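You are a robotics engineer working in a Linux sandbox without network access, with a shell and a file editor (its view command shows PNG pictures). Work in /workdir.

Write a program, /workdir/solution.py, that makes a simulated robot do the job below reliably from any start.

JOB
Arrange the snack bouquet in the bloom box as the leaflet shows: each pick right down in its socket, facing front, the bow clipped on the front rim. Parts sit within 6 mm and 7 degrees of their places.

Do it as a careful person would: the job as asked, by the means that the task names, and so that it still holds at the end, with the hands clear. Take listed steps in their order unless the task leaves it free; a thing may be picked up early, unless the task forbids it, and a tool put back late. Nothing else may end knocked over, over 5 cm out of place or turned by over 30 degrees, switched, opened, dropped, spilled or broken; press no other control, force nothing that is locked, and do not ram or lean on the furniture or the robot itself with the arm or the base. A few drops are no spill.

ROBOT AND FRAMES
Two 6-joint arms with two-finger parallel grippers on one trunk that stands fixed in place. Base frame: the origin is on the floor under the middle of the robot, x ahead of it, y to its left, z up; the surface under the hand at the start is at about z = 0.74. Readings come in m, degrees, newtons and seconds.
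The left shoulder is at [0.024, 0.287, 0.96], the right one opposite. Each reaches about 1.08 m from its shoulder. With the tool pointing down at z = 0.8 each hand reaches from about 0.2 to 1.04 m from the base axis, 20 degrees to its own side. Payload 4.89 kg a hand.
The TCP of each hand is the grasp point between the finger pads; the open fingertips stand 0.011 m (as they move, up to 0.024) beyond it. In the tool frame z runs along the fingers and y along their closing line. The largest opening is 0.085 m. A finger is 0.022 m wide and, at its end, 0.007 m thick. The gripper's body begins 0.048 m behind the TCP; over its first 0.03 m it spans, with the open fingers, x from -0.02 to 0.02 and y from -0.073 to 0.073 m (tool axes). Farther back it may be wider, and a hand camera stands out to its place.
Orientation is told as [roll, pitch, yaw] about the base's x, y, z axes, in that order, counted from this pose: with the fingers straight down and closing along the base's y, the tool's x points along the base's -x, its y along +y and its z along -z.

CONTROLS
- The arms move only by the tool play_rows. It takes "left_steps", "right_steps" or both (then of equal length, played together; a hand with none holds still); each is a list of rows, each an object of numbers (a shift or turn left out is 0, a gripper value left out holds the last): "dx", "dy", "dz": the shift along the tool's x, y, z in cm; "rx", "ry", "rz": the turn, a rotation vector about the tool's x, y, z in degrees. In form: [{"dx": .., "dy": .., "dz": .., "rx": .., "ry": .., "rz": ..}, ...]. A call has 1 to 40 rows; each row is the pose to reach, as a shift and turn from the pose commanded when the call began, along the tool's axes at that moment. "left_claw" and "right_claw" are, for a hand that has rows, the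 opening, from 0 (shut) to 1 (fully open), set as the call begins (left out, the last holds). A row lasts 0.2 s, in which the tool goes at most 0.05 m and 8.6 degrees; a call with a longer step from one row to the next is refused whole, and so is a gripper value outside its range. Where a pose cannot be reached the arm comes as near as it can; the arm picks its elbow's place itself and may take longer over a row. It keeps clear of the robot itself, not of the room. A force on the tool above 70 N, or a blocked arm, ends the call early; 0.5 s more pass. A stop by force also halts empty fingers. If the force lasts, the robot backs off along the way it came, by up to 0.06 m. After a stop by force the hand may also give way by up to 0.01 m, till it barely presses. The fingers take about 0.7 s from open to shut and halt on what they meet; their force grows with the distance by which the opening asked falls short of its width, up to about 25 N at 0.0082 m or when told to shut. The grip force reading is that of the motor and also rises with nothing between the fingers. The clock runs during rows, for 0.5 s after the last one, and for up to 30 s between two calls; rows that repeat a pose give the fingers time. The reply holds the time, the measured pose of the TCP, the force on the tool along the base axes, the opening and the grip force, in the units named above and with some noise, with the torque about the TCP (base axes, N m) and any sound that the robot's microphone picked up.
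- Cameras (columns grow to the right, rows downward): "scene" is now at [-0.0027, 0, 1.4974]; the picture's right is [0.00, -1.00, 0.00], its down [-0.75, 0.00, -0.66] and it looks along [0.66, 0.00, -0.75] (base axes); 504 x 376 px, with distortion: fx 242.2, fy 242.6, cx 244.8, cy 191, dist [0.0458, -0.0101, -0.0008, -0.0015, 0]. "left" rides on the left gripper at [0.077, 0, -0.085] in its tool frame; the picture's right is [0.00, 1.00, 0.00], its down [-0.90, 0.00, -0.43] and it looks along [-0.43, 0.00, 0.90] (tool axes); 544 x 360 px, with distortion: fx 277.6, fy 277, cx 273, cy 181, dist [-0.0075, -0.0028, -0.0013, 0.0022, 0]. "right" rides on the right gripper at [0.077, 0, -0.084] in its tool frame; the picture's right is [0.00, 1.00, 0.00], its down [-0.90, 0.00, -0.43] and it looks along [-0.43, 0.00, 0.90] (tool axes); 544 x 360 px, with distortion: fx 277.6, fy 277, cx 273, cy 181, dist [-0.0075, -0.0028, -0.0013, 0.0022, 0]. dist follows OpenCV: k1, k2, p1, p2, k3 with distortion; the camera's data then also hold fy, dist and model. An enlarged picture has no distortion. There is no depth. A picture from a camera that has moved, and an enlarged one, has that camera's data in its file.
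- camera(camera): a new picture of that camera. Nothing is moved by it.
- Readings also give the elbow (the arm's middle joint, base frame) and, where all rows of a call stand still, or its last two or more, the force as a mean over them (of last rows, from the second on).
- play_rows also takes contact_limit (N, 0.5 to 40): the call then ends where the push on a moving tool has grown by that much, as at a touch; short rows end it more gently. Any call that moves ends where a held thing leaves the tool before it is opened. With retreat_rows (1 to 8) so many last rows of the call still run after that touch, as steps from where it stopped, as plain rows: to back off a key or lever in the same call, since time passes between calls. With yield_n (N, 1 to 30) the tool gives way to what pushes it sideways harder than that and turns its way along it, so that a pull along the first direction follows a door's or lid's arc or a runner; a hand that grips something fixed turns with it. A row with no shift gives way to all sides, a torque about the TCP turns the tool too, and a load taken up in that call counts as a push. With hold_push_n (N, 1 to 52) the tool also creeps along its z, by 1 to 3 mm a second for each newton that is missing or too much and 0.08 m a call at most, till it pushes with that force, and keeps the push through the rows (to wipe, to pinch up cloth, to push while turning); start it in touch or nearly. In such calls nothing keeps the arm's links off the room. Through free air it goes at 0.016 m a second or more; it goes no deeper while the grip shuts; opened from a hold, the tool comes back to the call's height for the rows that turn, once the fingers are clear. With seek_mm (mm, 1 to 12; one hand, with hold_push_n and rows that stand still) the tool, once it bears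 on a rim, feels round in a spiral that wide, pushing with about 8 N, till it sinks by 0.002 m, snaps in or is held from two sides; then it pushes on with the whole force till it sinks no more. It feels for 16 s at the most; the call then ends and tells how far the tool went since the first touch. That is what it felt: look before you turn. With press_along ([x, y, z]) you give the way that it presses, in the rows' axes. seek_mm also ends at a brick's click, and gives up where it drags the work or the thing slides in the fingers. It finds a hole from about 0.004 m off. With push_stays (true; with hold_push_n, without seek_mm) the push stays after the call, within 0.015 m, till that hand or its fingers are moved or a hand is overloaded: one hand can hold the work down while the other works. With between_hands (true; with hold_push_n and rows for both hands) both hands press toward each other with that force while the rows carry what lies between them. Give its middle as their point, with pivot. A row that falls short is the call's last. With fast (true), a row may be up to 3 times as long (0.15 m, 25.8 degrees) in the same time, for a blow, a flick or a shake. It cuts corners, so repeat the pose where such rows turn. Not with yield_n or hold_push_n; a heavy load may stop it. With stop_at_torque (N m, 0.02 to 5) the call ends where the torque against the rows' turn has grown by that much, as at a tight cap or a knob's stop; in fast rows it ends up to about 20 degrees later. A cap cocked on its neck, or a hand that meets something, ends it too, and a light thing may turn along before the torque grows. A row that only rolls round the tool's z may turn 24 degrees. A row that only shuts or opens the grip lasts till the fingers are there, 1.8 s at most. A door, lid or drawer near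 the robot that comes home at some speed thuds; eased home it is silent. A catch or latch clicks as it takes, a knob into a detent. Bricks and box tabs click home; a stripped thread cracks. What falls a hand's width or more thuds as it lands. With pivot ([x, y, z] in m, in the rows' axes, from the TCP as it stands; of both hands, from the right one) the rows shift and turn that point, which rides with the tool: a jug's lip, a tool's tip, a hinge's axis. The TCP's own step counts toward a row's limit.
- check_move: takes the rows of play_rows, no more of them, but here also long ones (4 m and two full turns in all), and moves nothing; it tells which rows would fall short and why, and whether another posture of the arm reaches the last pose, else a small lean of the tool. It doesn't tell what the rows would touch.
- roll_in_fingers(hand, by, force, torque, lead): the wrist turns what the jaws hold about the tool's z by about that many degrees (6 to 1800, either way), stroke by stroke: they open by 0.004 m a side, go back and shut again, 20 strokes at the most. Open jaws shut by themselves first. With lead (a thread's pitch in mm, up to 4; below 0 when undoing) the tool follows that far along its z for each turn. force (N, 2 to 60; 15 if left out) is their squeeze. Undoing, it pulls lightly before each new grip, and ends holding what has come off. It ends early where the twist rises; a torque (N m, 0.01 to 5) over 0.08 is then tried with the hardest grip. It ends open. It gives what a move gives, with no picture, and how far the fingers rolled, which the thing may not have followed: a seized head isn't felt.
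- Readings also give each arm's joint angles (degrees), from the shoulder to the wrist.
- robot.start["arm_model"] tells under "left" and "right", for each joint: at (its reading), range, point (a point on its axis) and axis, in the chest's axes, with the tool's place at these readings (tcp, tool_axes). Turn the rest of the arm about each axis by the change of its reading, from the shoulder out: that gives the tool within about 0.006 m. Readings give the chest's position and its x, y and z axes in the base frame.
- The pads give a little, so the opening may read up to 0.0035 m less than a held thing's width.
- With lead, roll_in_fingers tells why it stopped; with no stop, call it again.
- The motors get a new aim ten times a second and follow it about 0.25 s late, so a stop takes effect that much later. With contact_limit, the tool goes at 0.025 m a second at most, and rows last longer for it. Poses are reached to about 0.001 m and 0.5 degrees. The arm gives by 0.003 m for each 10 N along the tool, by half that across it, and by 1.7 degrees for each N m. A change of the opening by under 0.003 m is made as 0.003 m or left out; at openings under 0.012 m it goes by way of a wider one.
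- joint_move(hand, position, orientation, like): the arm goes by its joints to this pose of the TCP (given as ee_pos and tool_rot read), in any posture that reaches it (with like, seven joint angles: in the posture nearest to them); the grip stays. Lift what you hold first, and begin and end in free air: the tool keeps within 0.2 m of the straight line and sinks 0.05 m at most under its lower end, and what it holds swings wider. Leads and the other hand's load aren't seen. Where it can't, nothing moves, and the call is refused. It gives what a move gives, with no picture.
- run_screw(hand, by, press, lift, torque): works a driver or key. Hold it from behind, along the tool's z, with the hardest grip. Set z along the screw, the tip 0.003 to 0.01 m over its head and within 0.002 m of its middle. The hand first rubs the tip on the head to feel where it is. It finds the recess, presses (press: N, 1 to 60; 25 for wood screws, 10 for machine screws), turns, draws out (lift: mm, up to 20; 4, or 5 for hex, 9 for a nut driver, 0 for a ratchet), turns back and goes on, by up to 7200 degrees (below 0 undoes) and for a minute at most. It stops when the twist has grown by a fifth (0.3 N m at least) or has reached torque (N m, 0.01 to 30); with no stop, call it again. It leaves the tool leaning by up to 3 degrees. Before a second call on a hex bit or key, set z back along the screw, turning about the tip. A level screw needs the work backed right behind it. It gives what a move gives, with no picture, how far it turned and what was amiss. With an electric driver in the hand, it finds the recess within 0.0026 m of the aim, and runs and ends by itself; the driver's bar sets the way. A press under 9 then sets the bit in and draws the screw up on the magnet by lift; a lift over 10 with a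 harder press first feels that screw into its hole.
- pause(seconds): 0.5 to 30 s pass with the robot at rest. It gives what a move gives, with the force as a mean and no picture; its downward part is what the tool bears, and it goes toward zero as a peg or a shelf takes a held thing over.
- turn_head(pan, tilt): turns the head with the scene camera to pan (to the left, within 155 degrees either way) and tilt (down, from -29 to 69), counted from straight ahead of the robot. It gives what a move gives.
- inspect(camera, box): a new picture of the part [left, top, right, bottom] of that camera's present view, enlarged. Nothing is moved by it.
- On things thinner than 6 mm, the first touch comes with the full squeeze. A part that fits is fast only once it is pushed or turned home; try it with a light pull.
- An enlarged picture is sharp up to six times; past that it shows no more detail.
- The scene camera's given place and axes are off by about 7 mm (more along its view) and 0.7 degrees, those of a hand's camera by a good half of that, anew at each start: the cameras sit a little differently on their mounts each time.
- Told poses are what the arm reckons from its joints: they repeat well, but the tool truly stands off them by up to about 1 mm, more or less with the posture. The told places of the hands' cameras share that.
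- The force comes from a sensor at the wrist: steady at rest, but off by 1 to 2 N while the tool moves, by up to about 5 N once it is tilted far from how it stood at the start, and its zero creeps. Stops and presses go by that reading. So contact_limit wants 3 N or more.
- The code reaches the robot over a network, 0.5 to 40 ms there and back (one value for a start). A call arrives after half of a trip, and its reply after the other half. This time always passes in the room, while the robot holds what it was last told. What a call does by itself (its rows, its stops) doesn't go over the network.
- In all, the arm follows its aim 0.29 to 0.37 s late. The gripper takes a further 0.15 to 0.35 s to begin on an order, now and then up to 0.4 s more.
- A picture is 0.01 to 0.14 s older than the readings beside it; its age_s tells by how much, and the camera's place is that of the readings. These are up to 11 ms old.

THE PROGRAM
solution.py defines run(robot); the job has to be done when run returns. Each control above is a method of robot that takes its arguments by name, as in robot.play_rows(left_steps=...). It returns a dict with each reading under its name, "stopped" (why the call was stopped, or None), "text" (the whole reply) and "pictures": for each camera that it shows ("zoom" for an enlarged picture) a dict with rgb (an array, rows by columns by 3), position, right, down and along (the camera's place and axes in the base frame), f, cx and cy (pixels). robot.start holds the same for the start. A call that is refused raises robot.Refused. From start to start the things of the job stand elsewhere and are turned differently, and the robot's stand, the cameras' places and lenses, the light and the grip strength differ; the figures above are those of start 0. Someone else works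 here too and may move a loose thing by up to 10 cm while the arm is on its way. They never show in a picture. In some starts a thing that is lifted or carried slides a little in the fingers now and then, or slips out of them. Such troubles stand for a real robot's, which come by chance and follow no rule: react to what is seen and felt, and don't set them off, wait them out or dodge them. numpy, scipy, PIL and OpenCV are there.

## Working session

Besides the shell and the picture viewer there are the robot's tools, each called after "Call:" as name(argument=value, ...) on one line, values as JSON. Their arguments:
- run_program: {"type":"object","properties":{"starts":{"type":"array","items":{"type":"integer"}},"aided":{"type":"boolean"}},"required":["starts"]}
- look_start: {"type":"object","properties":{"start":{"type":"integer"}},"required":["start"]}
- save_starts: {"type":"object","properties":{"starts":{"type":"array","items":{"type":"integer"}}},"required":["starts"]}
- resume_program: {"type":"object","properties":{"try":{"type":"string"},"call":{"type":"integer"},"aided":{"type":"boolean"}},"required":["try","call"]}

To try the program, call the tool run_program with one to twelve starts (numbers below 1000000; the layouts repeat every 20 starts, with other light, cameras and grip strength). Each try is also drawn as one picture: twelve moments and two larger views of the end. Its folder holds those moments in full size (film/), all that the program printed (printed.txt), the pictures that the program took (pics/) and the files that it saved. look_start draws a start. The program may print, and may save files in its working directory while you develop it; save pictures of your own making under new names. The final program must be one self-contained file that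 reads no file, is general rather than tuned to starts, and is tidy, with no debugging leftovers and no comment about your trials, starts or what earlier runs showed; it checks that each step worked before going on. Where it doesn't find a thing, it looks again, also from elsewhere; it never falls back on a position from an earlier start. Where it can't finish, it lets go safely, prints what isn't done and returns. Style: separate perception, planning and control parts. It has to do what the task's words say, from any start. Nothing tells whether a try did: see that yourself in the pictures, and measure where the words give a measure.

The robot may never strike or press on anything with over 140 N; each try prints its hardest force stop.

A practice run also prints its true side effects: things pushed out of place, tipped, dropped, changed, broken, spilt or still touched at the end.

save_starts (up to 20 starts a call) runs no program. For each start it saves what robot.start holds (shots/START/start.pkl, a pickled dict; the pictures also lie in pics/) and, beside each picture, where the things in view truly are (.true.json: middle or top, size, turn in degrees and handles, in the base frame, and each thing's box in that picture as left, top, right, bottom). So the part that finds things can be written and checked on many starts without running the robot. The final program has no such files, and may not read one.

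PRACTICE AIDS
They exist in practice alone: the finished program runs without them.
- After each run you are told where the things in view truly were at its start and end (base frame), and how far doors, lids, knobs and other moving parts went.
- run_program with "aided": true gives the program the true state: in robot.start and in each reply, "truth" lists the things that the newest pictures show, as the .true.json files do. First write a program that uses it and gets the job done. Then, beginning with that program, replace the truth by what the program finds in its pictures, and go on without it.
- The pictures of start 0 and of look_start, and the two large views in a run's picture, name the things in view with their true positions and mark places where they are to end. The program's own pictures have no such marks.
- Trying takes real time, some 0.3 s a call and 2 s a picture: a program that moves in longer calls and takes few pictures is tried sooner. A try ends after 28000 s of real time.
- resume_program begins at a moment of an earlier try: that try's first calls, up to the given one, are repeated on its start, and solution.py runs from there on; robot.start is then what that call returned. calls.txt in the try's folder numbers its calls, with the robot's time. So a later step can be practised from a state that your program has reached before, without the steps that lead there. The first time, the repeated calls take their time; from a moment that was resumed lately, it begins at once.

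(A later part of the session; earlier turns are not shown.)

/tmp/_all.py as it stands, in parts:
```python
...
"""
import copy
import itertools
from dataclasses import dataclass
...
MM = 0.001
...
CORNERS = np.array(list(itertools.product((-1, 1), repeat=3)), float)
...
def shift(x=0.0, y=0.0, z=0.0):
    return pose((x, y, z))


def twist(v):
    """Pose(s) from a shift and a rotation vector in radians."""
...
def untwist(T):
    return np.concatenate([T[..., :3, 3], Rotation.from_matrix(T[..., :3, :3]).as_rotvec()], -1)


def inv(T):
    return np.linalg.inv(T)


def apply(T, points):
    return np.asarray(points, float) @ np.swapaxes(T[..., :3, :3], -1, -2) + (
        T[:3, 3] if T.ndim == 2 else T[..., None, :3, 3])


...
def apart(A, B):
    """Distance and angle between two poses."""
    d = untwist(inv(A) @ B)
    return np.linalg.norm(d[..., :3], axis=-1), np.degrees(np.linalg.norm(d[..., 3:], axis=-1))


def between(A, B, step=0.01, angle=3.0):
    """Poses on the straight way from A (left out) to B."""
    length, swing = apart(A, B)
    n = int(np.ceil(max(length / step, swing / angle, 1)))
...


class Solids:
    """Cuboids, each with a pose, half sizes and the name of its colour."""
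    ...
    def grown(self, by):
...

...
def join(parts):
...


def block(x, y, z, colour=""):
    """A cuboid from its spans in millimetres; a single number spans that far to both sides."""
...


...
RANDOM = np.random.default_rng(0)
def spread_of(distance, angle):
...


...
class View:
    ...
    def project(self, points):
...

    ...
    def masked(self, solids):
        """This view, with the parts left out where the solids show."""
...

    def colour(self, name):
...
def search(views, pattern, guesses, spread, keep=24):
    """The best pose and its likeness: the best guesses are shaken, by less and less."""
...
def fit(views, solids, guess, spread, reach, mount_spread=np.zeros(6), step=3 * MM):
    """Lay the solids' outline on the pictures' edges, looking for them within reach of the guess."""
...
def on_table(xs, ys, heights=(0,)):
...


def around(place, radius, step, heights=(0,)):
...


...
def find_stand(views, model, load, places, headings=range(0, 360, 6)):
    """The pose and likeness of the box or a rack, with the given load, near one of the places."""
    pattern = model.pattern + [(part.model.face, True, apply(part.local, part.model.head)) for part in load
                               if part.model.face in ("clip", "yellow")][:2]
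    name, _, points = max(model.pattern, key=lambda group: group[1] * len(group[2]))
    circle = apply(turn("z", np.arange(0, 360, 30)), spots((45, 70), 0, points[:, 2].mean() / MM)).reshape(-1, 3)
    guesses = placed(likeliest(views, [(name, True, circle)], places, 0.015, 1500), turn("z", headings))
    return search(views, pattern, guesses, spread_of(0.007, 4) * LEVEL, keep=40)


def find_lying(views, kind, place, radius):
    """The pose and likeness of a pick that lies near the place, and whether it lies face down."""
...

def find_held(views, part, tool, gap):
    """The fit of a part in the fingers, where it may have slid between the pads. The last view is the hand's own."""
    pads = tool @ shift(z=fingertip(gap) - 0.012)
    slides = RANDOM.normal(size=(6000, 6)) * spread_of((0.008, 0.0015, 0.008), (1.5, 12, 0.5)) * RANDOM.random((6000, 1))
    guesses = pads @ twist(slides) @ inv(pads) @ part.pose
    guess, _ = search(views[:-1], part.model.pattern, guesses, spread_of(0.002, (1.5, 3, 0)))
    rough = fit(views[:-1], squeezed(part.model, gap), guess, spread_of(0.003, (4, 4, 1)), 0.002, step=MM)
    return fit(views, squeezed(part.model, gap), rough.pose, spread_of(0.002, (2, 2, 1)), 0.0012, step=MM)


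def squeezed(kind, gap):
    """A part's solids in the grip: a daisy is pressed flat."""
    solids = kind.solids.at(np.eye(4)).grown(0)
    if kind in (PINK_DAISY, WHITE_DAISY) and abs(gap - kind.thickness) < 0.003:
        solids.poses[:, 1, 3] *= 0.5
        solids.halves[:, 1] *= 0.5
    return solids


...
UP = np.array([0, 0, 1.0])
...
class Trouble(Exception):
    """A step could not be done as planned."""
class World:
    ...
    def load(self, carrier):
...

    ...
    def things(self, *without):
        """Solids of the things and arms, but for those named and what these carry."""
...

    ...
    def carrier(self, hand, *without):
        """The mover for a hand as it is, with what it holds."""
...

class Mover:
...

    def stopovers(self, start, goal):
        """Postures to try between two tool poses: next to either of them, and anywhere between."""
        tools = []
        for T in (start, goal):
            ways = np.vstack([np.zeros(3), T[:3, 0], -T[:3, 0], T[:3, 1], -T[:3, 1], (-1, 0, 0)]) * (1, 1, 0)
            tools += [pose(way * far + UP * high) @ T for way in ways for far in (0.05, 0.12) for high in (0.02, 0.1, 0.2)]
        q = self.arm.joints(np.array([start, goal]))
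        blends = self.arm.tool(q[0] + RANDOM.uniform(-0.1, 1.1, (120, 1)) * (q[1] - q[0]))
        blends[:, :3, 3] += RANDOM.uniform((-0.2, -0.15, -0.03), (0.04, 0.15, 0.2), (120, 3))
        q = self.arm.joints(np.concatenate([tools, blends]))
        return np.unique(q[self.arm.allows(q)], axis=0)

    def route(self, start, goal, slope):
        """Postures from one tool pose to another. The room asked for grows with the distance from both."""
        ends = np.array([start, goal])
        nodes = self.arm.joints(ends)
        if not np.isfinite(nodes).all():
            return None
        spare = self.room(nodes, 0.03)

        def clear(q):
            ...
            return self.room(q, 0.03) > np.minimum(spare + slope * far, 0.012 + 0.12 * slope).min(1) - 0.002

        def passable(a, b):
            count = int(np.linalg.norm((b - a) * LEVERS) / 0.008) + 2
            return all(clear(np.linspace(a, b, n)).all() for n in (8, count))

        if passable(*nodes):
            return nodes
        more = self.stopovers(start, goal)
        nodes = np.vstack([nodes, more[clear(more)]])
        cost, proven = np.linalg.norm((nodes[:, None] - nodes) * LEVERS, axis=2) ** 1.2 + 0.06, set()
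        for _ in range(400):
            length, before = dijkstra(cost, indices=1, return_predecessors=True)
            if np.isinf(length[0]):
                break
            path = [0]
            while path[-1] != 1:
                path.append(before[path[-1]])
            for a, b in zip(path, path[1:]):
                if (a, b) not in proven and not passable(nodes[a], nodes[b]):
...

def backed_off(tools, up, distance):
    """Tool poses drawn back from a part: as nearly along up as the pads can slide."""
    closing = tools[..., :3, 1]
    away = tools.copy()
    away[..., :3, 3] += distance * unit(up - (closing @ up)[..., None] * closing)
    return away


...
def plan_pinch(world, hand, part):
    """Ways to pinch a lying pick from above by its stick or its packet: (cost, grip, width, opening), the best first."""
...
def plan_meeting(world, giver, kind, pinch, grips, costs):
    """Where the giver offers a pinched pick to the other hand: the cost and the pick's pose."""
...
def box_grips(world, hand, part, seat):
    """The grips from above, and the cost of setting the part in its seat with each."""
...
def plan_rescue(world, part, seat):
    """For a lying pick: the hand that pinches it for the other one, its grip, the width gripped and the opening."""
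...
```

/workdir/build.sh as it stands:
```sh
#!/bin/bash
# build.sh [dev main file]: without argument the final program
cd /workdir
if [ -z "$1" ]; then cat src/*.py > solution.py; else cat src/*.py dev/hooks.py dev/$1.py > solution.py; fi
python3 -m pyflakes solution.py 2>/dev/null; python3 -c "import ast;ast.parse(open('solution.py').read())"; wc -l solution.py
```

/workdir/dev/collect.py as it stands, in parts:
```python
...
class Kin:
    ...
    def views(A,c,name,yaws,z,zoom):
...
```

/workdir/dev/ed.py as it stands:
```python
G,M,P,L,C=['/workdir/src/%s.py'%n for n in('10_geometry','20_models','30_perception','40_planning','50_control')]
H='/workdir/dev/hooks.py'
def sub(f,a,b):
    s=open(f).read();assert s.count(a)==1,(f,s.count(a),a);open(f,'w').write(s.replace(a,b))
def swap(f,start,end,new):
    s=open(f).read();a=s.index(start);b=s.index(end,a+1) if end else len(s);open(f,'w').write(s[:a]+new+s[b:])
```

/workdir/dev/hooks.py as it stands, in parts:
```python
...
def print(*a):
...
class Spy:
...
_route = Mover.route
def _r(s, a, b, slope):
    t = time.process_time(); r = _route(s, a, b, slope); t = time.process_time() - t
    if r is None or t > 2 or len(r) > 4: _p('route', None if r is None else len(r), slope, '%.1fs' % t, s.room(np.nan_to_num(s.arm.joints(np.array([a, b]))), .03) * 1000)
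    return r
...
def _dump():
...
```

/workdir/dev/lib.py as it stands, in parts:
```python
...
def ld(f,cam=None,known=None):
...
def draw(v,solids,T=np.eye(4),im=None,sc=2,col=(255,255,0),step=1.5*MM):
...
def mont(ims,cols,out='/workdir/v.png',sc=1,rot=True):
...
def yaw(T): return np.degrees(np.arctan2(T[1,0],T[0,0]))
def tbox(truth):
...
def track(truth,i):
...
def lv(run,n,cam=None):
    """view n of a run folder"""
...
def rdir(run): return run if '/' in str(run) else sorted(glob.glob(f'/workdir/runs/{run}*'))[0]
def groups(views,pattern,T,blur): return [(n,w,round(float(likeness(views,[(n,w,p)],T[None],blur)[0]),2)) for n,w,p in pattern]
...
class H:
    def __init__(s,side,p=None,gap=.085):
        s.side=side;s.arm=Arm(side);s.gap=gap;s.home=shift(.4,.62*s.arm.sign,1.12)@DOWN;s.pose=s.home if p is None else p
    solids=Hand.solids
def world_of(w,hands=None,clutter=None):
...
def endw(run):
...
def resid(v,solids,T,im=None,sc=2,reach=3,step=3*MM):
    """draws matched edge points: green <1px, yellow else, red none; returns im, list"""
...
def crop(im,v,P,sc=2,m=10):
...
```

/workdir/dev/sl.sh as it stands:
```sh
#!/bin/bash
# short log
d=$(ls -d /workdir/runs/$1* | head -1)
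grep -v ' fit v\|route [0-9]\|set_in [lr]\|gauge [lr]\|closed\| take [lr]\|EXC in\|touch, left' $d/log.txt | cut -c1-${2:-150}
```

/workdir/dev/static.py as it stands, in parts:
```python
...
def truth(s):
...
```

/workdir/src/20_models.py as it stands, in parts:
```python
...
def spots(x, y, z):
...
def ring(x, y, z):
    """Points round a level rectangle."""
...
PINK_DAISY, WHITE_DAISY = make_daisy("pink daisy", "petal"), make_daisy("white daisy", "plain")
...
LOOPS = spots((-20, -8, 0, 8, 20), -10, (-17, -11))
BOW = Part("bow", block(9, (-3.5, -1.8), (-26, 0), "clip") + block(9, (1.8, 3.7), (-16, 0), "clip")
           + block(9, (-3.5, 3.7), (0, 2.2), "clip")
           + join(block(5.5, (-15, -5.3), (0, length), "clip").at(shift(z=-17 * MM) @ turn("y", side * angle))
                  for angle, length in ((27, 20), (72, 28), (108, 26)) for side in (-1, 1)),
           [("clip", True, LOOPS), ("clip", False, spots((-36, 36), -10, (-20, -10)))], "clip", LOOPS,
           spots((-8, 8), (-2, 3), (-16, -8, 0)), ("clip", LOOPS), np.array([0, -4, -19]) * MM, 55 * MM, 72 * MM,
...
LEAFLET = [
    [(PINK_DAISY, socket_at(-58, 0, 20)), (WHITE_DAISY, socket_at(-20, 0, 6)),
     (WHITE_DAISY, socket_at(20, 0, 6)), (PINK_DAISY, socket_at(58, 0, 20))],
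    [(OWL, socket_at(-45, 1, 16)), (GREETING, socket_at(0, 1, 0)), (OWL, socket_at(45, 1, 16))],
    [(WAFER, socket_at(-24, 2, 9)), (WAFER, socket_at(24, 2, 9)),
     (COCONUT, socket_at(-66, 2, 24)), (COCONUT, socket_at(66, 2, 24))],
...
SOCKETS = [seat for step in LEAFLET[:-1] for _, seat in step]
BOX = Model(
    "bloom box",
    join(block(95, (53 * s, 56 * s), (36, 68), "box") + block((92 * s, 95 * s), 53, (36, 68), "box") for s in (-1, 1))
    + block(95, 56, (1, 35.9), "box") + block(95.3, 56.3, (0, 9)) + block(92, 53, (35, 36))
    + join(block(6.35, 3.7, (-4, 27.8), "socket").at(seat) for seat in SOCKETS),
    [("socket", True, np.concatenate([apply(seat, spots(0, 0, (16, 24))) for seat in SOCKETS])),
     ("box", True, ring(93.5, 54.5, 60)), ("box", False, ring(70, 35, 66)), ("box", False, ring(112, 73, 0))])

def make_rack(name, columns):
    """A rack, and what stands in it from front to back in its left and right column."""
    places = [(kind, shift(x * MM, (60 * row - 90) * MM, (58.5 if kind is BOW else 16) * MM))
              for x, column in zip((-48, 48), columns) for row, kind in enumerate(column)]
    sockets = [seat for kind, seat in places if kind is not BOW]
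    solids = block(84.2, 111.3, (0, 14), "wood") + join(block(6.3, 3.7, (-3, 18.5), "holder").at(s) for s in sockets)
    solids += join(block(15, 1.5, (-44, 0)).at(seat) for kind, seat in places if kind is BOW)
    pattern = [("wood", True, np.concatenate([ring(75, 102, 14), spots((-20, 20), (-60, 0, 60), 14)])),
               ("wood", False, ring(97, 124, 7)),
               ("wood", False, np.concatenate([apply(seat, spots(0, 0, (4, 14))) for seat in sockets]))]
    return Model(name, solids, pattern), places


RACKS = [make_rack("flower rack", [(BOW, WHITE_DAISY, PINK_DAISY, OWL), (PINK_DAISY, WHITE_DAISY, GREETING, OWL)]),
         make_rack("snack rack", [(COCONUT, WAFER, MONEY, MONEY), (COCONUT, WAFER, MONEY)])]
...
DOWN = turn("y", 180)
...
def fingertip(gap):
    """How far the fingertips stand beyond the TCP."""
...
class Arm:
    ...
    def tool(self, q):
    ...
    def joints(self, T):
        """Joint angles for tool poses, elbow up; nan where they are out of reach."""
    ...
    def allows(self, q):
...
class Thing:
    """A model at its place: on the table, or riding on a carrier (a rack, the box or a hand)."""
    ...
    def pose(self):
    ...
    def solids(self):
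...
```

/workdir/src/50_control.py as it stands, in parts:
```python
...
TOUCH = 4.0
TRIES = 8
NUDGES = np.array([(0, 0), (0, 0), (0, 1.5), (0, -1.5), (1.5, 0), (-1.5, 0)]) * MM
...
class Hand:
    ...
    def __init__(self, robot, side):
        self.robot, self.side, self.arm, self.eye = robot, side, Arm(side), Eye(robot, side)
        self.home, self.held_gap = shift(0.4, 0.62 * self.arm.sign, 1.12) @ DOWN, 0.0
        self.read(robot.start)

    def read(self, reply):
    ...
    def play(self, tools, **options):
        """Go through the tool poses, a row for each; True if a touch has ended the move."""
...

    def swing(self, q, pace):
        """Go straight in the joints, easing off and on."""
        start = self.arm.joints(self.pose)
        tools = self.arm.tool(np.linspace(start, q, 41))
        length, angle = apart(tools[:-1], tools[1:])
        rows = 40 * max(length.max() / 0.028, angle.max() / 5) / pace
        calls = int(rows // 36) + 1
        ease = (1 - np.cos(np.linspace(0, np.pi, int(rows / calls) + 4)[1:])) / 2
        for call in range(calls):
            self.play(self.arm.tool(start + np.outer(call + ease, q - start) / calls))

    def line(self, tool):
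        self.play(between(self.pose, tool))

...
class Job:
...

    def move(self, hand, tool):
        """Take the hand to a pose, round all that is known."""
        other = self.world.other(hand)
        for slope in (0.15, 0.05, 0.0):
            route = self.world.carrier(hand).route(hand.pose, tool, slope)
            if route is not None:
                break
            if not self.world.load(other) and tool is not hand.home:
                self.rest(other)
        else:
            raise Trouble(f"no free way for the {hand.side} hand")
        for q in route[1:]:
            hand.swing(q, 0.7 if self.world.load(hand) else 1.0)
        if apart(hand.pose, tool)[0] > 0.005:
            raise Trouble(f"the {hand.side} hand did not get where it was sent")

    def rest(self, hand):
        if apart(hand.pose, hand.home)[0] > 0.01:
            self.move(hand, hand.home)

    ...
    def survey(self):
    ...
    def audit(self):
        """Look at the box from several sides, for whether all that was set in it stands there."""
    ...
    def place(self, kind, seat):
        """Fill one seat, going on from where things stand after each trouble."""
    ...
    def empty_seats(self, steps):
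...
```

```bash
cd /workdir
cat > /tmp/a.py <<'E'
import sys;sys.path.insert(0,'/workdir/dev')
from lib import *
v=lv('015_start17',1);T=tbox(v.raw['truth'])
G,sc=find_stand([v],BOX,[],around(T[:3,3],.03,.008));print(G[:3,3],yaw(G),sc,groups([v],BOX.pattern,G,.001))
u=v.project(apply(G,BOX.pattern[0][2])).round().astype(int)[::3]
print([(int(v.hue[b,a]%360),round(float(v.saturation[b,a]),2),round(float(v.image[b,a].max()),2)) for a,b in u])
u=v.project(apply(G,BOX.pattern[1][2])).round().astype(int)[::2]
print([(int(v.hue[b,a]%360),round(float(v.saturation[b,a]),2),round(float(v.image[b,a].max()),2)) for a,b in u])
im=draw(v,Solids(),G,sc=1.5) if 0 else cv2.resize(np.clip(v.image*180,0,255).astype(np.uint8)[:,:,::-1],None,fx=1.5,fy=1.5)
mont([im,cv2.resize((np.dstack([v.colour('holder'),v.colour('socket'),v.colour('box')]).clip(0,1)*255).astype(np.uint8),None,fx=1.5,fy=1.5)],2,rot=False)
E
python3 /tmp/a.py
```

```text
[0.74 0.04 0.74] 6.340605651882005 0.2003739072181163 [('socket', True, 0.37), ('box', True, 0.71), ('box', False, 0.8), ('box', False, 0.95)]
[(215, 0.2, 0.36), (228, 0.32, 0.3), (221, 0.36, 0.33), (242, 0.22, 0.32), (224, 0.34, 0.41), (231, 0.21, 0.43), (269, 0.17, 0.28), (226, 0.24, 0.45), (241, 0.16, 0.38), (227, 0.22, 0.49)]
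[(10, 0.13, 0.79), (359, 0.12, 0.72), (359, 0.14, 0.72), (357, 0.14, 0.72), (6, 0.13, 0.88), (4, 0.23, 0.84), (3, 0.2, 0.84), (3, 0.22, 0.84), (2, 0.2, 0.62), (4, 0.23, 0.58)]
```

View /workdir/v.png

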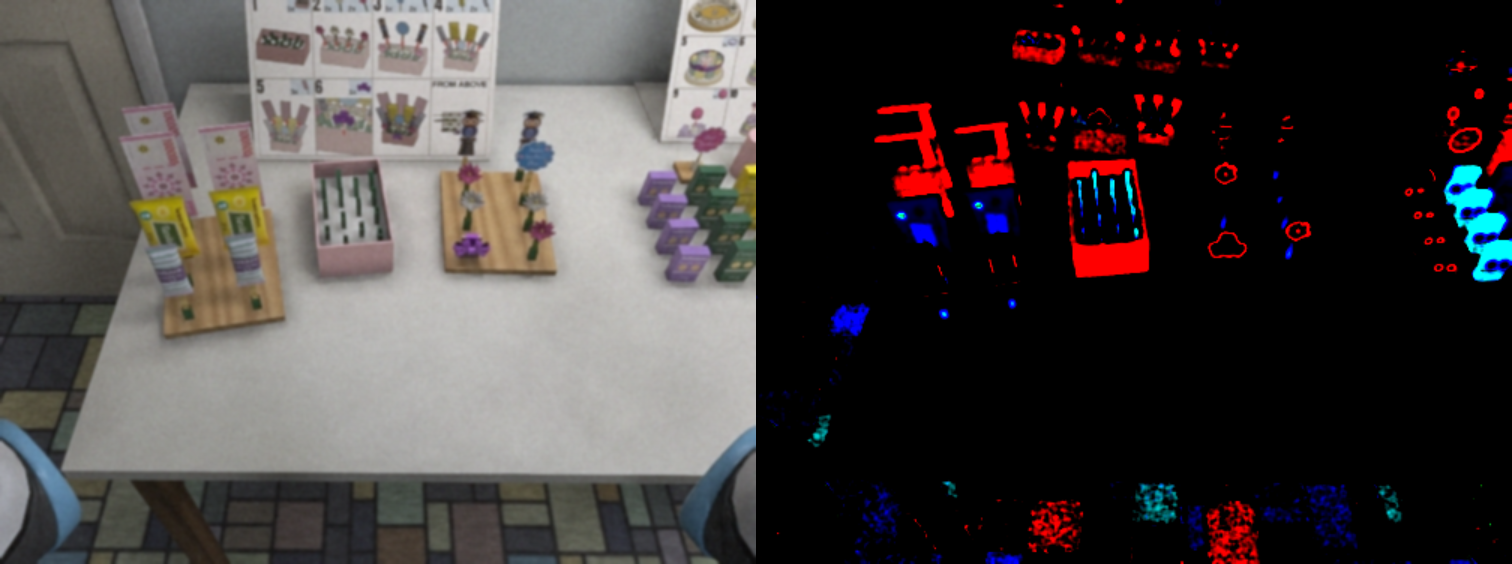

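```bash
cd /workdir && python3 - <<'E'
import sys;sys.path.insert(0,'/workdir/dev')
from ed import *
swap(M,'''    [("socket", True, np.concatenate([apply(seat, spots(0, 0, (16, 24)))''','''

def make_rack''','''    [("box", True, ring(93.5, 54.5, 60)), ("box", False, ring(70, 35, 66)), ("box", False, ring(112, 73, 0)),
     ("holder", True, np.concatenate([apply(seat, spots(0, 0, (16, 24))) for seat in SOCKETS]))])
''')
sub(P,'''    name, _, points = max(model.pattern, key=lambda group: group[1] * len(group[2]))
''','''    name, _, points = model.pattern[0]
''')
E
ls runs/008_start0 | head -30 | tr '\n' ' '; cat > /tmp/a.py <<'E'
import sys;sys.path.insert(0,'/workdir/dev')
from lib import *
places=on_table(np.arange(0.3, 1.1, 0.008), np.arange(-0.7, 0.7, 0.008))
def test(v,tr,tag):
    out=[]
    for i,(M,pl) in enumerate([(BOX,[])]+RACKS):
        T=tbox(tr) if i==0 else track(tr,i-1)
        G,sc=find_stand([v],M,[Thing(k,s) for k,s in pl],places);d=apart(T,G);out.append('%.2f %3.0fmm %3.0f'%(sc,d[0]*1000,d[1]))
    print(tag,' | '.join(out))
for r in ('015_start17','015_start15','013','010'):
    v=lv(r,1);test(v,v.raw['truth'],r)
import json
from static import truth
for d in sorted(glob.glob('runs/00[78]_start*')):
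    f=glob.glob(d+'/scene*.pk')
    if f:test(ld(sorted(f)[0]),truth(int(d.split('start')[1])),d)
E
python3 /tmp/a.py
```

```text
box0.pkl box1.pkl calls.txt film film.png loose0_0.pkl loose0_1.pkl loose0_2.pkl lrack0.pkl lrack1.pkl lrack2.pkl pics printed.txt rrack0.pkl rrack1.pkl scene.pkl scenez.pkl solution.py truth.pk truth2.pk 015_start17 0.29  26mm   1 | 0.56  29mm   1 | 0.24  22mm   1
015_start15 0.61  12mm   1 | 0.64  14mm   1 | 0.26  16mm   2
013 0.62  14mm   0 | 0.63  22mm   0 | 0.23  11mm   1
010 0.56  12mm   1 | 0.59  17mm   0 | 0.21   8mm   0
```

```bash
cd /workdir && grep -n 'bow' runs/015_start15/log.txt | head -3; sed -n '/place bow/,$p' runs/015_start15/log.txt | head -14 | cut -c1-150; cat > /tmp/b.py <<'E'
import sys;sys.path.insert(0,'/workdir/dev')
from lib import *
ims=[]
for n in range(126,130):
    v=lv('015_start15',n);w=world_of(v.raw['world'],v.raw['hands'])
    p=[p for p in w.parts if p.model is BOW][0]
    print(n,v.raw['cam'],p.carrier.__class__.__name__,[ (t['centre'],t['yaw'],t['tilt']) for t in v.raw['truth'] if 'bow' in t['name']],apply(p.pose,[0,-.006,-.0125])*1000,yaw(p.pose))
    ims.append(draw(v,p.solids(),sc=1.5,step=1*MM))
mont(ims,2)
E
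python3 /tmp/b.py
```

```text
241: 1641 c600  place bow
242: 1641 c600   take right bow
245: 1673 c609   set_in right bow
 1641 c600  place bow
 1641 c600   take right bow
 1658 c604    fit v126-126 -> Fit([ 550.11 -220.3   740.  ] -93.7 sh 0.87 n 182) 
 1669 c608    closed right 56.9 28.1 [-0.6, -0.1, 0.1]
 1673 c609   set_in right bow
 1678 c611    gauge right bow
 1678 c611     route 6 0.15 0.3s [30. 30.]
 1712 c623     fit v127-128 -> Fit([388.87 -35.15 841.25] -61.4 sh 0.10 n 39) 
 1712 c623     fit v127-129 -> Fit([387.27 -35.35 839.11] -59.0 sh 0.10 n 52) 
 1712 c623     EXC in gauge Trouble the bow is not to be seen in the hand
 1712 c623    EXC in set_in Trouble the bow is not to be seen in the hand
bow: the bow is not to be seen in the hand
 1714 c624   closed right 56.9 28.8 [-0.3, -0.1, -0.2]
 1714 c624   set_in right bow
126 right Thing [([0.457, -0.168, 0.786], -93.0, 2)] [ 458.1  -165.08  786.  ] -93.70883265669822
127 left H [([0.375, -0.043, 0.818], -59.0, 3)] [374.63 -43.03 817.9 ] -59.73536110751635
128 left H [([0.375, -0.043, 0.818], -59.0, 3)] [374.63 -43.03 817.9 ] -59.73536110751635
129 right H [([0.375, -0.043, 0.818], -59.0, 3)] [374.63 -43.03 817.9 ] -59.73536110751635
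```

View /workdir/v.png

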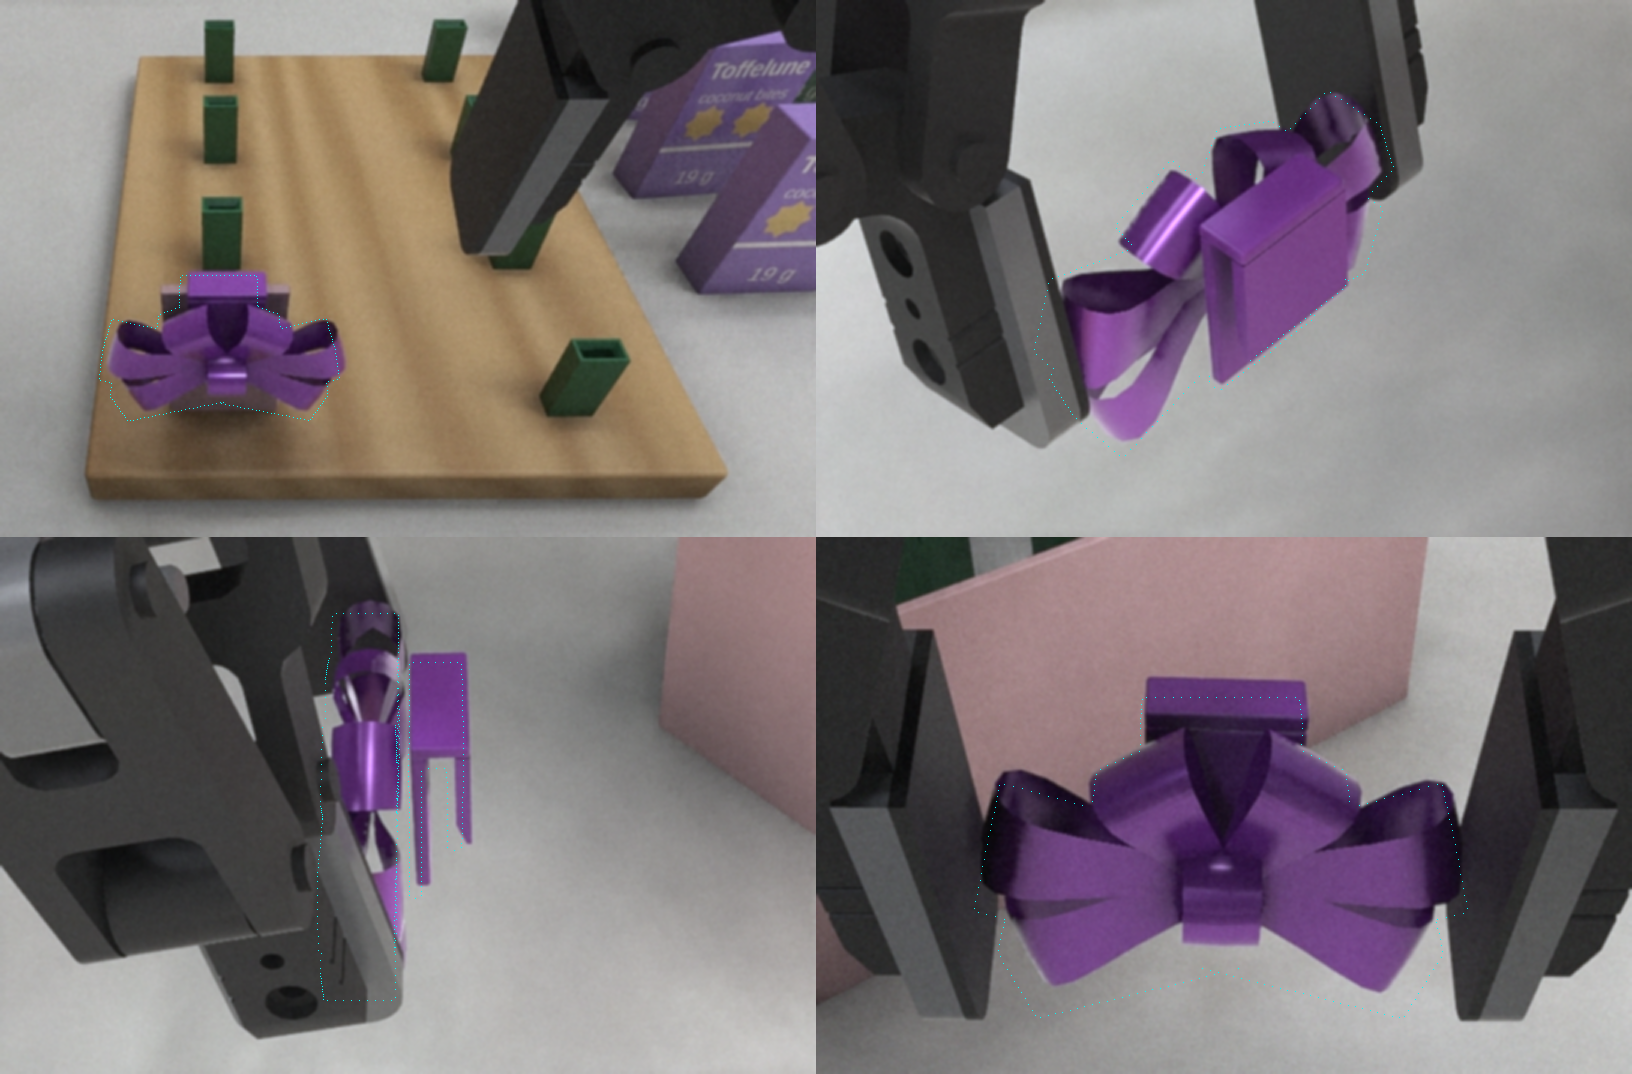

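```bash
cd /workdir && python3 - <<'E'
import sys;sys.path.insert(0,'/workdir/dev')
from ed import *
sub(M,'''block(5.5, (-15, -5.3), (0, length), "clip")''','''block(5, (-14, -5.3), (0, length))''')
swap(P,'def find_held(','def squeezed(','''def find_held(views, part, tool, gap):
    """The fit of a part in the fingers, where it may have slid between the pads. The last view is the hand's own."""
    pads = tool @ shift(z=fingertip(gap) - 0.012)
    slides = RANDOM.normal(size=(6000, 6)) * spread_of((0.008, 0.0015, 0.008), (1.5, 12, 0.5)) * RANDOM.random((6000, 1))
    searched, _ = search(views[:-1], part.model.pattern, pads @ twist(slides) @ inv(pads) @ part.pose,
                         spread_of(0.002, (1.5, 3, 0)))
    solids, spread = squeezed(part.model, gap), spread_of(0.003, (4, 4, 1))
    rough = max((fit(views[:-1], solids, guess, spread, 0.003, step=MM)
                 for guess in (searched, part.pose, shift(z=-0.005) @ part.pose)), key=lambda found: found.share)
    return fit(views, solids, rough.pose, spread_of(0.002, (2, 2, 1)), 0.0015, step=MM)


''')
sub(M,'''[("clip", True, LOOPS), ("clip", False, spots((-36, 36), -10, (-20, -10)))]''','''[("clip", True, LOOPS), ("clip", True, spots((-7, 7), (-2.6, 2.7), (-13, -6, 1))),
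            ("clip", False, spots((-7, 7), 8, (4, 8))), ("clip", False, spots((-36, 36), -10, (-20, -10)))]''')
E
cat > /tmp/b.py <<'E'
import sys;sys.path.insert(0,'/workdir/dev')
from lib import *
for n in range(127,150,3):
    V=[lv('015_start15',k) for k in range(n,n+3)];w=world_of(V[2].raw['world'],V[2].raw['hands'])
    p=[p for p in w.parts if p.model is BOW][0]
    f=find_held(V,p,p.carrier.pose,p.carrier.gap);d=untwist(inv(p.pose)@f.pose);print(n,d[:3]*1000,np.degrees(d[3:]),round(f.share,2),f.count,f.doubt[:3]*1000,np.degrees(f.doubt[3:]))
    if n==127:mont([crop(resid(v,BOW.solids,f.pose,sc=1.5,step=MM,reach=5)[0],v,apply(f.pose,CORNERS*(.03,.015,.02)+(0,0,-.012)),1.5) for v in V],3)
E
python3 /tmp/b.py
```

```text
127 [6.23 2.25 7.87] [0.79 2.72 2.25] 0.65 193 [0.8  0.69 0.85] [0.11 0.4  0.15]
130 [6.04 1.95 7.88] [1.26 1.64 0.46] 0.67 189 [0.8  0.7  0.84] [0.11 0.41 0.17]
133 [6.28 2.25 7.45] [0.82 2.96 2.08] 0.65 194 [0.81 0.69 0.86] [0.11 0.4  0.15]
136 [6.07 1.95 7.79] [1.16 2.08 0.79] 0.65 184 [0.8  0.7  0.85] [0.11 0.41 0.18]
139 [6.04 1.96 7.6 ] [0.77 2.95 2.2 ] 0.66 198 [0.8  0.69 0.85] [0.11 0.4  0.15]
142 [6.17 1.9  7.6 ] [1.04 2.18 0.69] 0.66 185 [0.8  0.7  0.85] [0.11 0.41 0.18]
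145 [6.03 1.92 7.53] [0.76 2.48 2.09] 0.67 197 [0.8  0.69 0.84] [0.11 0.41 0.15]
148 [6.56 1.77 7.89] [1.13 2.21 0.74] 0.66 185 [0.8  0.7  0.85] [0.11 0.41 0.17]
```

View /workdir/v.png

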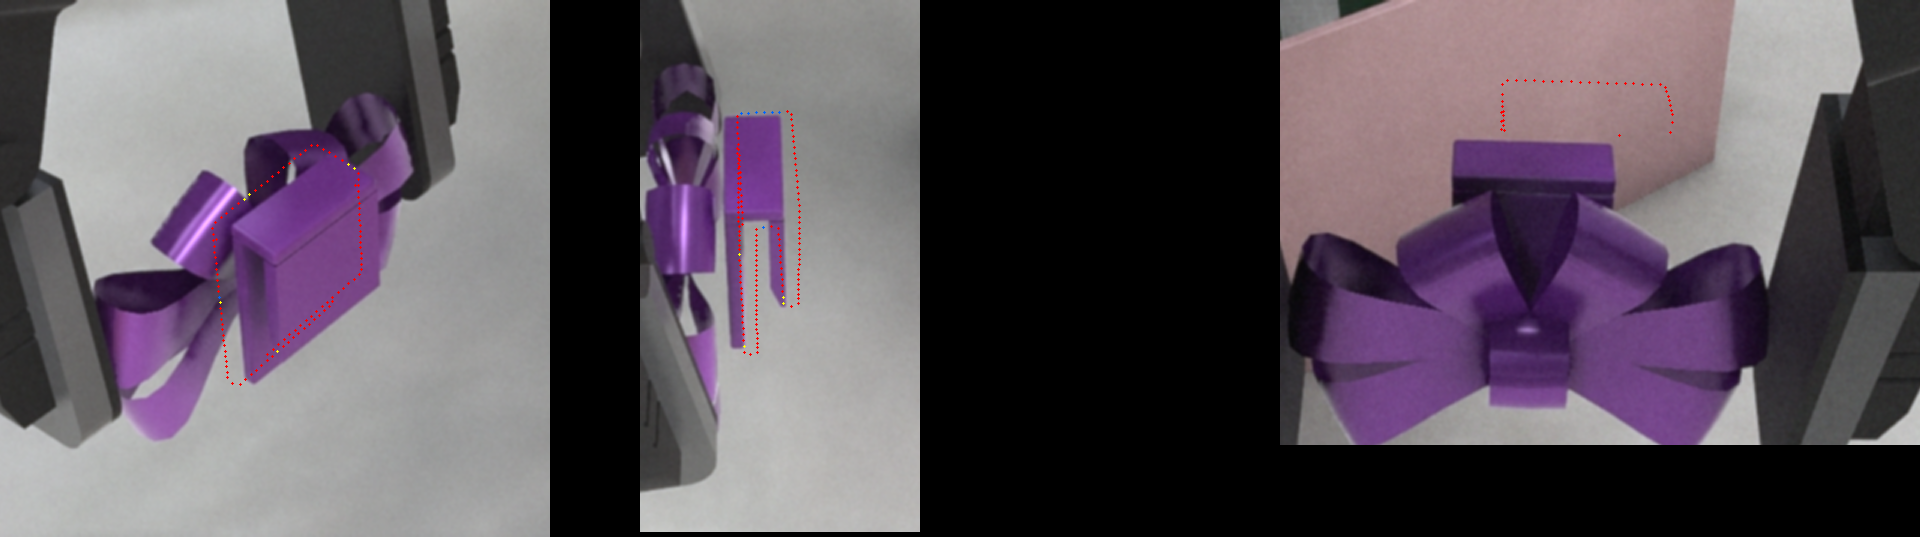

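```bash
cd /workdir && python3 - <<'E'
import sys;sys.path.insert(0,'/workdir/dev')
from ed import *
sub(P,'''    rough = max((fit(views[:-1], solids, guess, spread, 0.003, step=MM)
                 for guess in (searched, part.pose, shift(z=-0.005) @ part.pose)), key=lambda found: found.share)
    return fit(views, solids, rough.pose, spread_of(0.002, (2, 2, 1)), 0.0015, step=MM)''','''    rough = max((fit(views, solids, guess, spread, 0.003, step=MM)
                 for guess in (searched, part.pose, shift(z=-0.005) @ part.pose)), key=lambda found: found.count)
    return fit(views, solids, rough.pose, spread, 0.0015, step=MM)''')
E
python3 /tmp/b.py; cat > /tmp/c.py <<'E'
import sys,re;sys.path.insert(0,'/workdir/dev')
from lib import *
for run in sys.argv[1:]:
  for a,b in re.findall(r'fit v(\d+)-(\d+) .*\n.*gauge moved',open(rdir(run)+'/log.txt').read()):
    V=[lv(run,k) for k in range(int(a),int(b)+1)];w=world_of(V[2].raw['world'],V[2].raw['hands'])
    p=[p for p in w.parts if p.carrier in w.hands][0]
    f=find_held(V,p,p.carrier.pose,p.carrier.gap);d=untwist(inv(p.pose)@f.pose);print(a,p.model.name,d[:3]*1000,np.degrees(d[3:]),round(f.share,2),f.count,f.doubt[:3]*1000)
E
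python3 /tmp/c.py 015_start15
```

```text
127 [0.94 0.57 2.44] [0.52 2.67 2.57] 0.77 228 [0.36 0.51 0.41] [0.11 0.31 0.15]
130 [0.85 0.44 2.44] [1.06 1.62 0.17] 0.82 234 [0.36 0.5  0.41] [0.11 0.31 0.17]
133 [1.17 0.63 2.36] [0.59 3.01 2.39] 0.78 231 [0.36 0.51 0.41] [0.11 0.31 0.15]
136 [0.91 0.59 2.35] [0.92 2.   0.55] 0.82 231 [0.36 0.5  0.41] [0.11 0.3  0.18]
139 [0.92 0.42 2.52] [0.52 2.9  2.44] 0.77 227 [0.36 0.51 0.41] [0.11 0.31 0.15]
142 [1.2  0.34 2.37] [0.82 2.08 0.59] 0.81 230 [0.36 0.5  0.41] [0.11 0.31 0.18]
145 [1.37 0.39 2.57] [0.55 2.91 2.34] 0.79 231 [0.36 0.51 0.41] [0.11 0.31 0.15]
148 [1.27 0.3  2.48] [0.89 2.19 0.53] 0.81 229 [0.36 0.5  0.41] [0.11 0.31 0.18]
27 pink daisy [ 0.78 -0.95  1.13] [ 0.15 -0.03  0.79] 0.97 132 [0.48 0.36 0.79]
33 white daisy [ 0.21 -0.16  0.51] [ 0.03  0.46 -0.61] 0.92 135 [0.46 0.36 0.71]
39 white daisy [1.41 0.38 0.34] [0.17 0.16 1.33] 0.94 151 [0.47 0.37 0.77]
45 pink daisy [-0.31 -0.49 -0.87] [-0.01  0.2  -0.45] 0.92 97 [0.91 0.84 1.27]
55 owl [ 0.51 -0.35 -0.1 ] [ 0.03  0.03 -0.79] 0.87 187 [0.44 0.37 0.82]
61 greeting [ 1.18 -0.54  0.37] [-0.29 -0.06  0.14] 0.92 178 [0.43 0.37 0.64]
67 owl [ 1.49 -3.65  0.91] [-1.3  -0.26 -0.09] 0.86 184 [0.43 0.36 0.75]
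77 wafer [1.67 0.5  0.01] [ 0.19 -0.16  0.14] 0.9 160 [0.82 0.81 0.91]
83 wafer [ 1.24 -0.35 -0.11] [ 0.09 -0.16  0.18] 0.84 150 [0.87 0.83 1.02]
89 coconut [ 0.91 -0.66  1.12] [-0.57 -0.11 -0.24] 0.97 151 [0.47 0.38 0.8 ]
95 coconut [ 0.14 -1.54  1.09] [-0.55 -0.03  0.63] 0.99 146 [0.77 1.02 1.1 ]
105 money [ 1.13 -0.39  1.59] [-0.15 -0.14 -0.17] 0.78 130 [0.79 0.48 0.79]
111 money [ 1.01 -0.98  1.83] [-0.13 -0.21  0.2 ] 0.81 132 [0.95 0.45 0.81]
117 money [ 1.54 -0.33  1.81] [-0.05 -0.14 -0.04] 0.84 157 [0.78 0.45 0.78]
```

```bash
cd /workdir && python3 - <<'E'
import sys;sys.path.insert(0,'/workdir/dev')
from ed import *
swap(L,'    def stopovers(','    def route(','''    def stopovers(self, start, goal, count):
        """Postures to try between two tool poses: next to either of them, and anywhere between."""
        tools = []
        for T in (start, goal):
            ways = np.vstack([np.zeros(3), T[:3, 0], -T[:3, 0], T[:3, 1], -T[:3, 1], (-1, 0, 0)]) * (1, 1, 0)
            tools += [pose(way * far + UP * high) @ T for way in ways for far in (0.05, 0.12) for high in (0.02, 0.1, 0.2)]
            tools += [T @ shift(z=-back) for back in (0.04, 0.1)] + [pose(UP * 0.28) @ T]
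        q = self.arm.joints(np.array([start, goal]))
        blends = self.arm.tool(q[0] + RANDOM.uniform(-0.1, 1.1, (count, 6)) * (q[1] - q[0]))
        blends[:, :3, 3] += RANDOM.uniform((-0.2, -0.15, -0.03), (0.04, 0.15, 0.28), (count, 3))
        q = self.arm.joints(np.concatenate([tools, blends]))
        return q[self.arm.allows(q)]

''')
sub(L,'def route(self, start, goal, slope):','def route(self, start, goal, slope, count, trail):')
sub(L,'more = self.stopovers(start, goal)','more = np.unique(np.vstack([self.stopovers(start, goal, count), *trail]), axis=0)')
sub(L,'for _ in range(400):','for _ in range(4 * count):')
sub(L,'''def backed_off(''','''def plan_route(world, hand, tool, efforts):
    """Postures that take the hand to a pose with as much room as can be had, or None."""
    mover = world.carrier(hand)
    routes = (mover.route(hand.pose, tool, slope, count, hand.trail[-12:]) for slope, count in efforts)
    return next((route for route in routes if route is not None), None)


def backed_off(''')
swap(C,'    def move(','    def rest(','''    def move(self, hand, tool, first=True):
        """Take the hand to a pose, round all that is known; the other hand makes way if it has to."""
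        world, other = self.world, self.world.other(hand)
        route = plan_route(world, hand, tool, [(0.15, 120), (0.1, 300)])
        if route is None and first and not world.load(other):
            with contextlib.suppress(Trouble):
                self.move(other, other.home, first=False)
        if route is None:
            route = plan_route(world, hand, tool, [(0.1, 300), (0.05, 400), (0.0, 400)])
        if route is None:
            raise Trouble(f"no free way for the {hand.side} hand")
        for q in route[1:]:
            hand.swing(q, 0.8 if world.load(hand) else 1.0)
        if apart(hand.pose, tool)[0] > 0.005:
            raise Trouble(f"the {hand.side} hand did not get where it was sent")

''')
swap(C,'    def swing(','    def line(','''    def swing(self, q, pace):
        """Go straight in the joints, easing off and on."""
        start = self.arm.joints(self.pose)
        self.trail.append(start)
        tools = self.arm.tool(np.linspace(start, q, 41))
        length, angle = apart(tools[:-1], tools[1:])
        rows = 40 * max(length.max() / 0.042, angle.max() / 7.6) / pace
        calls = int(rows // 35) + 1
        speeds = np.convolve(np.ones(int(rows / calls) + 1), np.ones(3))
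        for call in range(calls):
            self.play(self.arm.tool(start + np.outer(call + speeds.cumsum() / speeds.sum(), q - start) / calls))

''')
sub(C,'self.home, self.held_gap = shift(0.4, 0.62 * self.arm.sign, 1.12) @ DOWN, 0.0','self.home, self.held_gap, self.trail = shift(0.4, 0.62 * self.arm.sign, 1.12) @ DOWN, 0.0, []')
sub(G,'import copy\n','import contextlib\nimport copy\n')
sub(H,'def _r(s, a, b, slope):','def _r(s, a, b, slope, *more):')
sub(H,'_route(s, a, b, slope);','_route(s, a, b, slope, *more);')
E
sed -i 's/s.home=shift(.4,.62\*s.arm.sign,1.12)@DOWN;/s.trail=[];&/' dev/lib.py
cat > /tmp/a.py <<'E'
import sys;sys.path.insert(0,'/workdir/dev')
from lib import *
W=endw('010');print(len(W.clutter),W.bare[:4])
V=[lv('010',n) for n in (20,21,22)]
P=W.load(W.racks[0]);W.parts.remove(P[2]);W.parts.remove(P[5])
st=W.things(*W.hands);Vm=[v.masked(st[st.colours!='wood'].grown(.002)) for v in V]
for k in (PINK_DAISY,WHITE_DAISY):
    T,sc=find_lying(Vm,k,W.racks[0].pose[:3,3],.22);W.parts.append(Thing(k,T))
for p,s in ((P[1],LEAFLET[0][1][1]),(P[4],LEAFLET[0][0][1])):p.carrier,p.local=W.box,s
for p,seat in zip(W.load(None),(LEAFLET[0][3][1],LEAFLET[0][2][1])):
    for h in W.hands:
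        t=time.time();w=plan_pinch(W,h,p);print(p.model.name,h.side,len(w),[(round(c,2),round(o*1000),(g[:3,3]*1000).round(),g[:3,2].round(2)) for c,g,_,o in w[:2]],time.time()-t)
    t=time.time()
    try:
        g,pinch,wd,op=plan_rescue(W,p,seat);print(g.side,wd,op,time.time()-t)
        gr,co=box_grips(W,W.other(g),p,seat);c,pl=plan_meeting(W,g,p.model,pinch,gr,co);print(c,pl,(pl@pinch)[:3,2])
    except Trouble as e:print(e,time.time()-t)
E
python3 /tmp/a.py
```

```text
387 [[ 0.38 -0.04  0.74]
 [ 0.38 -0.08  0.74]
 [ 0.38  0.    0.74]
 [ 0.38 -0.12  0.74]]
pink daisy left 40 [(np.float64(3.93), 22, array([ 0., 21., 21.]), array([ 0.  , -0.97, -0.26])), (np.float64(3.93), 22, array([ 0., 21., 21.]), array([ 0.  , -0.97, -0.26]))] 0.044295549392700195
pink daisy right 40 [(np.float64(3.49), 22, array([ 0., 19., 14.]), array([ 0., -1.,  0.])), (np.float64(3.49), 22, array([ 0., 19., 14.]), array([ 0., -1.,  0.]))] 0.06240344047546387
right 0.008 0.022 0.3661491870880127
1.9071143638991281 [[-0.87  0.35 -0.35  0.41]
 [-0.5  -0.61  0.61 -0.13]
 [ 0.    0.71  0.71  0.86]
 [ 0.    0.    0.    1.  ]] [-0.35  0.61 -0.71]
white daisy left 87 [(np.float64(2.31), 22, array([ 0., 19., 14.]), array([ 0., -1.,  0.])), (np.float64(2.56), 22, array([ 0., 19., 20.]), array([ 0., -1.,  0.]))] 0.03907442092895508
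white daisy right 87 [(np.float64(2.07), 22, array([ 0., 19., 14.]), array([ 0., -1.,  0.])), (np.float64(2.17), 22, array([ 0., 19., 20.]), array([ 0., -1.,  0.]))] 0.07223176956176758
right 0.008 0.022 0.3758993148803711
1.7885772450079047 [[-0.87  0.35 -0.35  0.41]
 [-0.5  -0.61  0.61 -0.13]
 [ 0.    0.71  0.71  0.86]
 [ 0.    0.    0.    1.  ]] [-0.35  0.61 -0.71]
```

```bash
cd /workdir && python3 - <<'E'
import sys;sys.path.insert(0,'/workdir/dev')
from static import *
for s in range(20):
    print(s,[(t['name'][:7],t['centre'][2],t['tilt']) for t in truth(s) if 'pick' in t['name'] and t['tilt']>20])
E
cat > dev/main_loose.py <<'E'
def run(robot):
    job = Job(Spy(robot)); t0 = time.process_time(); W = job.world
    try:
        job.survey(); _dump()
        racked = W.racked; W.racked = lambda kind: racked(kind) if kind is BOW else []
        for kind in [p.model for p in W.load(None)] + [k for k, _ in W.missing] + [BOW]:
            job.place(*[e for e in job.empty_seats(LEAFLET) if e[0] is kind][0]); _dump()
        for h in job.hands: job.rest(h)
        job.audit()
    except Exception: traceback.print_exc()
    _dump()
    print('END', [p.model.name for p in W.load(W.box)], 'cpu', time.process_time() - t0)
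E
sed -i 's/^TRIES = 8/TRIES = 4/' src/50_control.py; ./build.sh main_loose; sed -i 's/^TRIES = 4/TRIES = 8/' src/50_control.py
```

```text
0 [('coconut', 0.763, 103)]
1 [('white d', 0.762, 90)]
2 [('white d', 0.762, 90), ('pink da', 0.762, 90)]
3 [('pink da', 0.762, 90), ('coconut', 0.757, 95)]
4 [('pink da', 0.762, 90)]
5 []
6 [('pink da', 0.749, 91)]
7 [('white d', 0.762, 90), ('pink da', 0.762, 90)]
8 [('coconut', 0.753, 97)]
9 [('pink da', 0.762, 90), ('pink da', 0.762, 90), ('coconut', 0.754, 98)]
10 [('pink da', 0.762, 90)]
11 [('white d', 0.771, 105)]
12 [('pink da', 0.748, 90), ('coconut', 0.761, 90)]
13 [('pink da', 0.748, 90)]
14 [('white d', 0.762, 90), ('coconut', 0.747, 90), ('coconut', 0.747, 90)]
15 []
16 [('pink da', 0.771, 106), ('coconut', 0.76, 99)]
17 []
18 []
19 [('coconut', 0.761, 90)]
1707 solution.py
```

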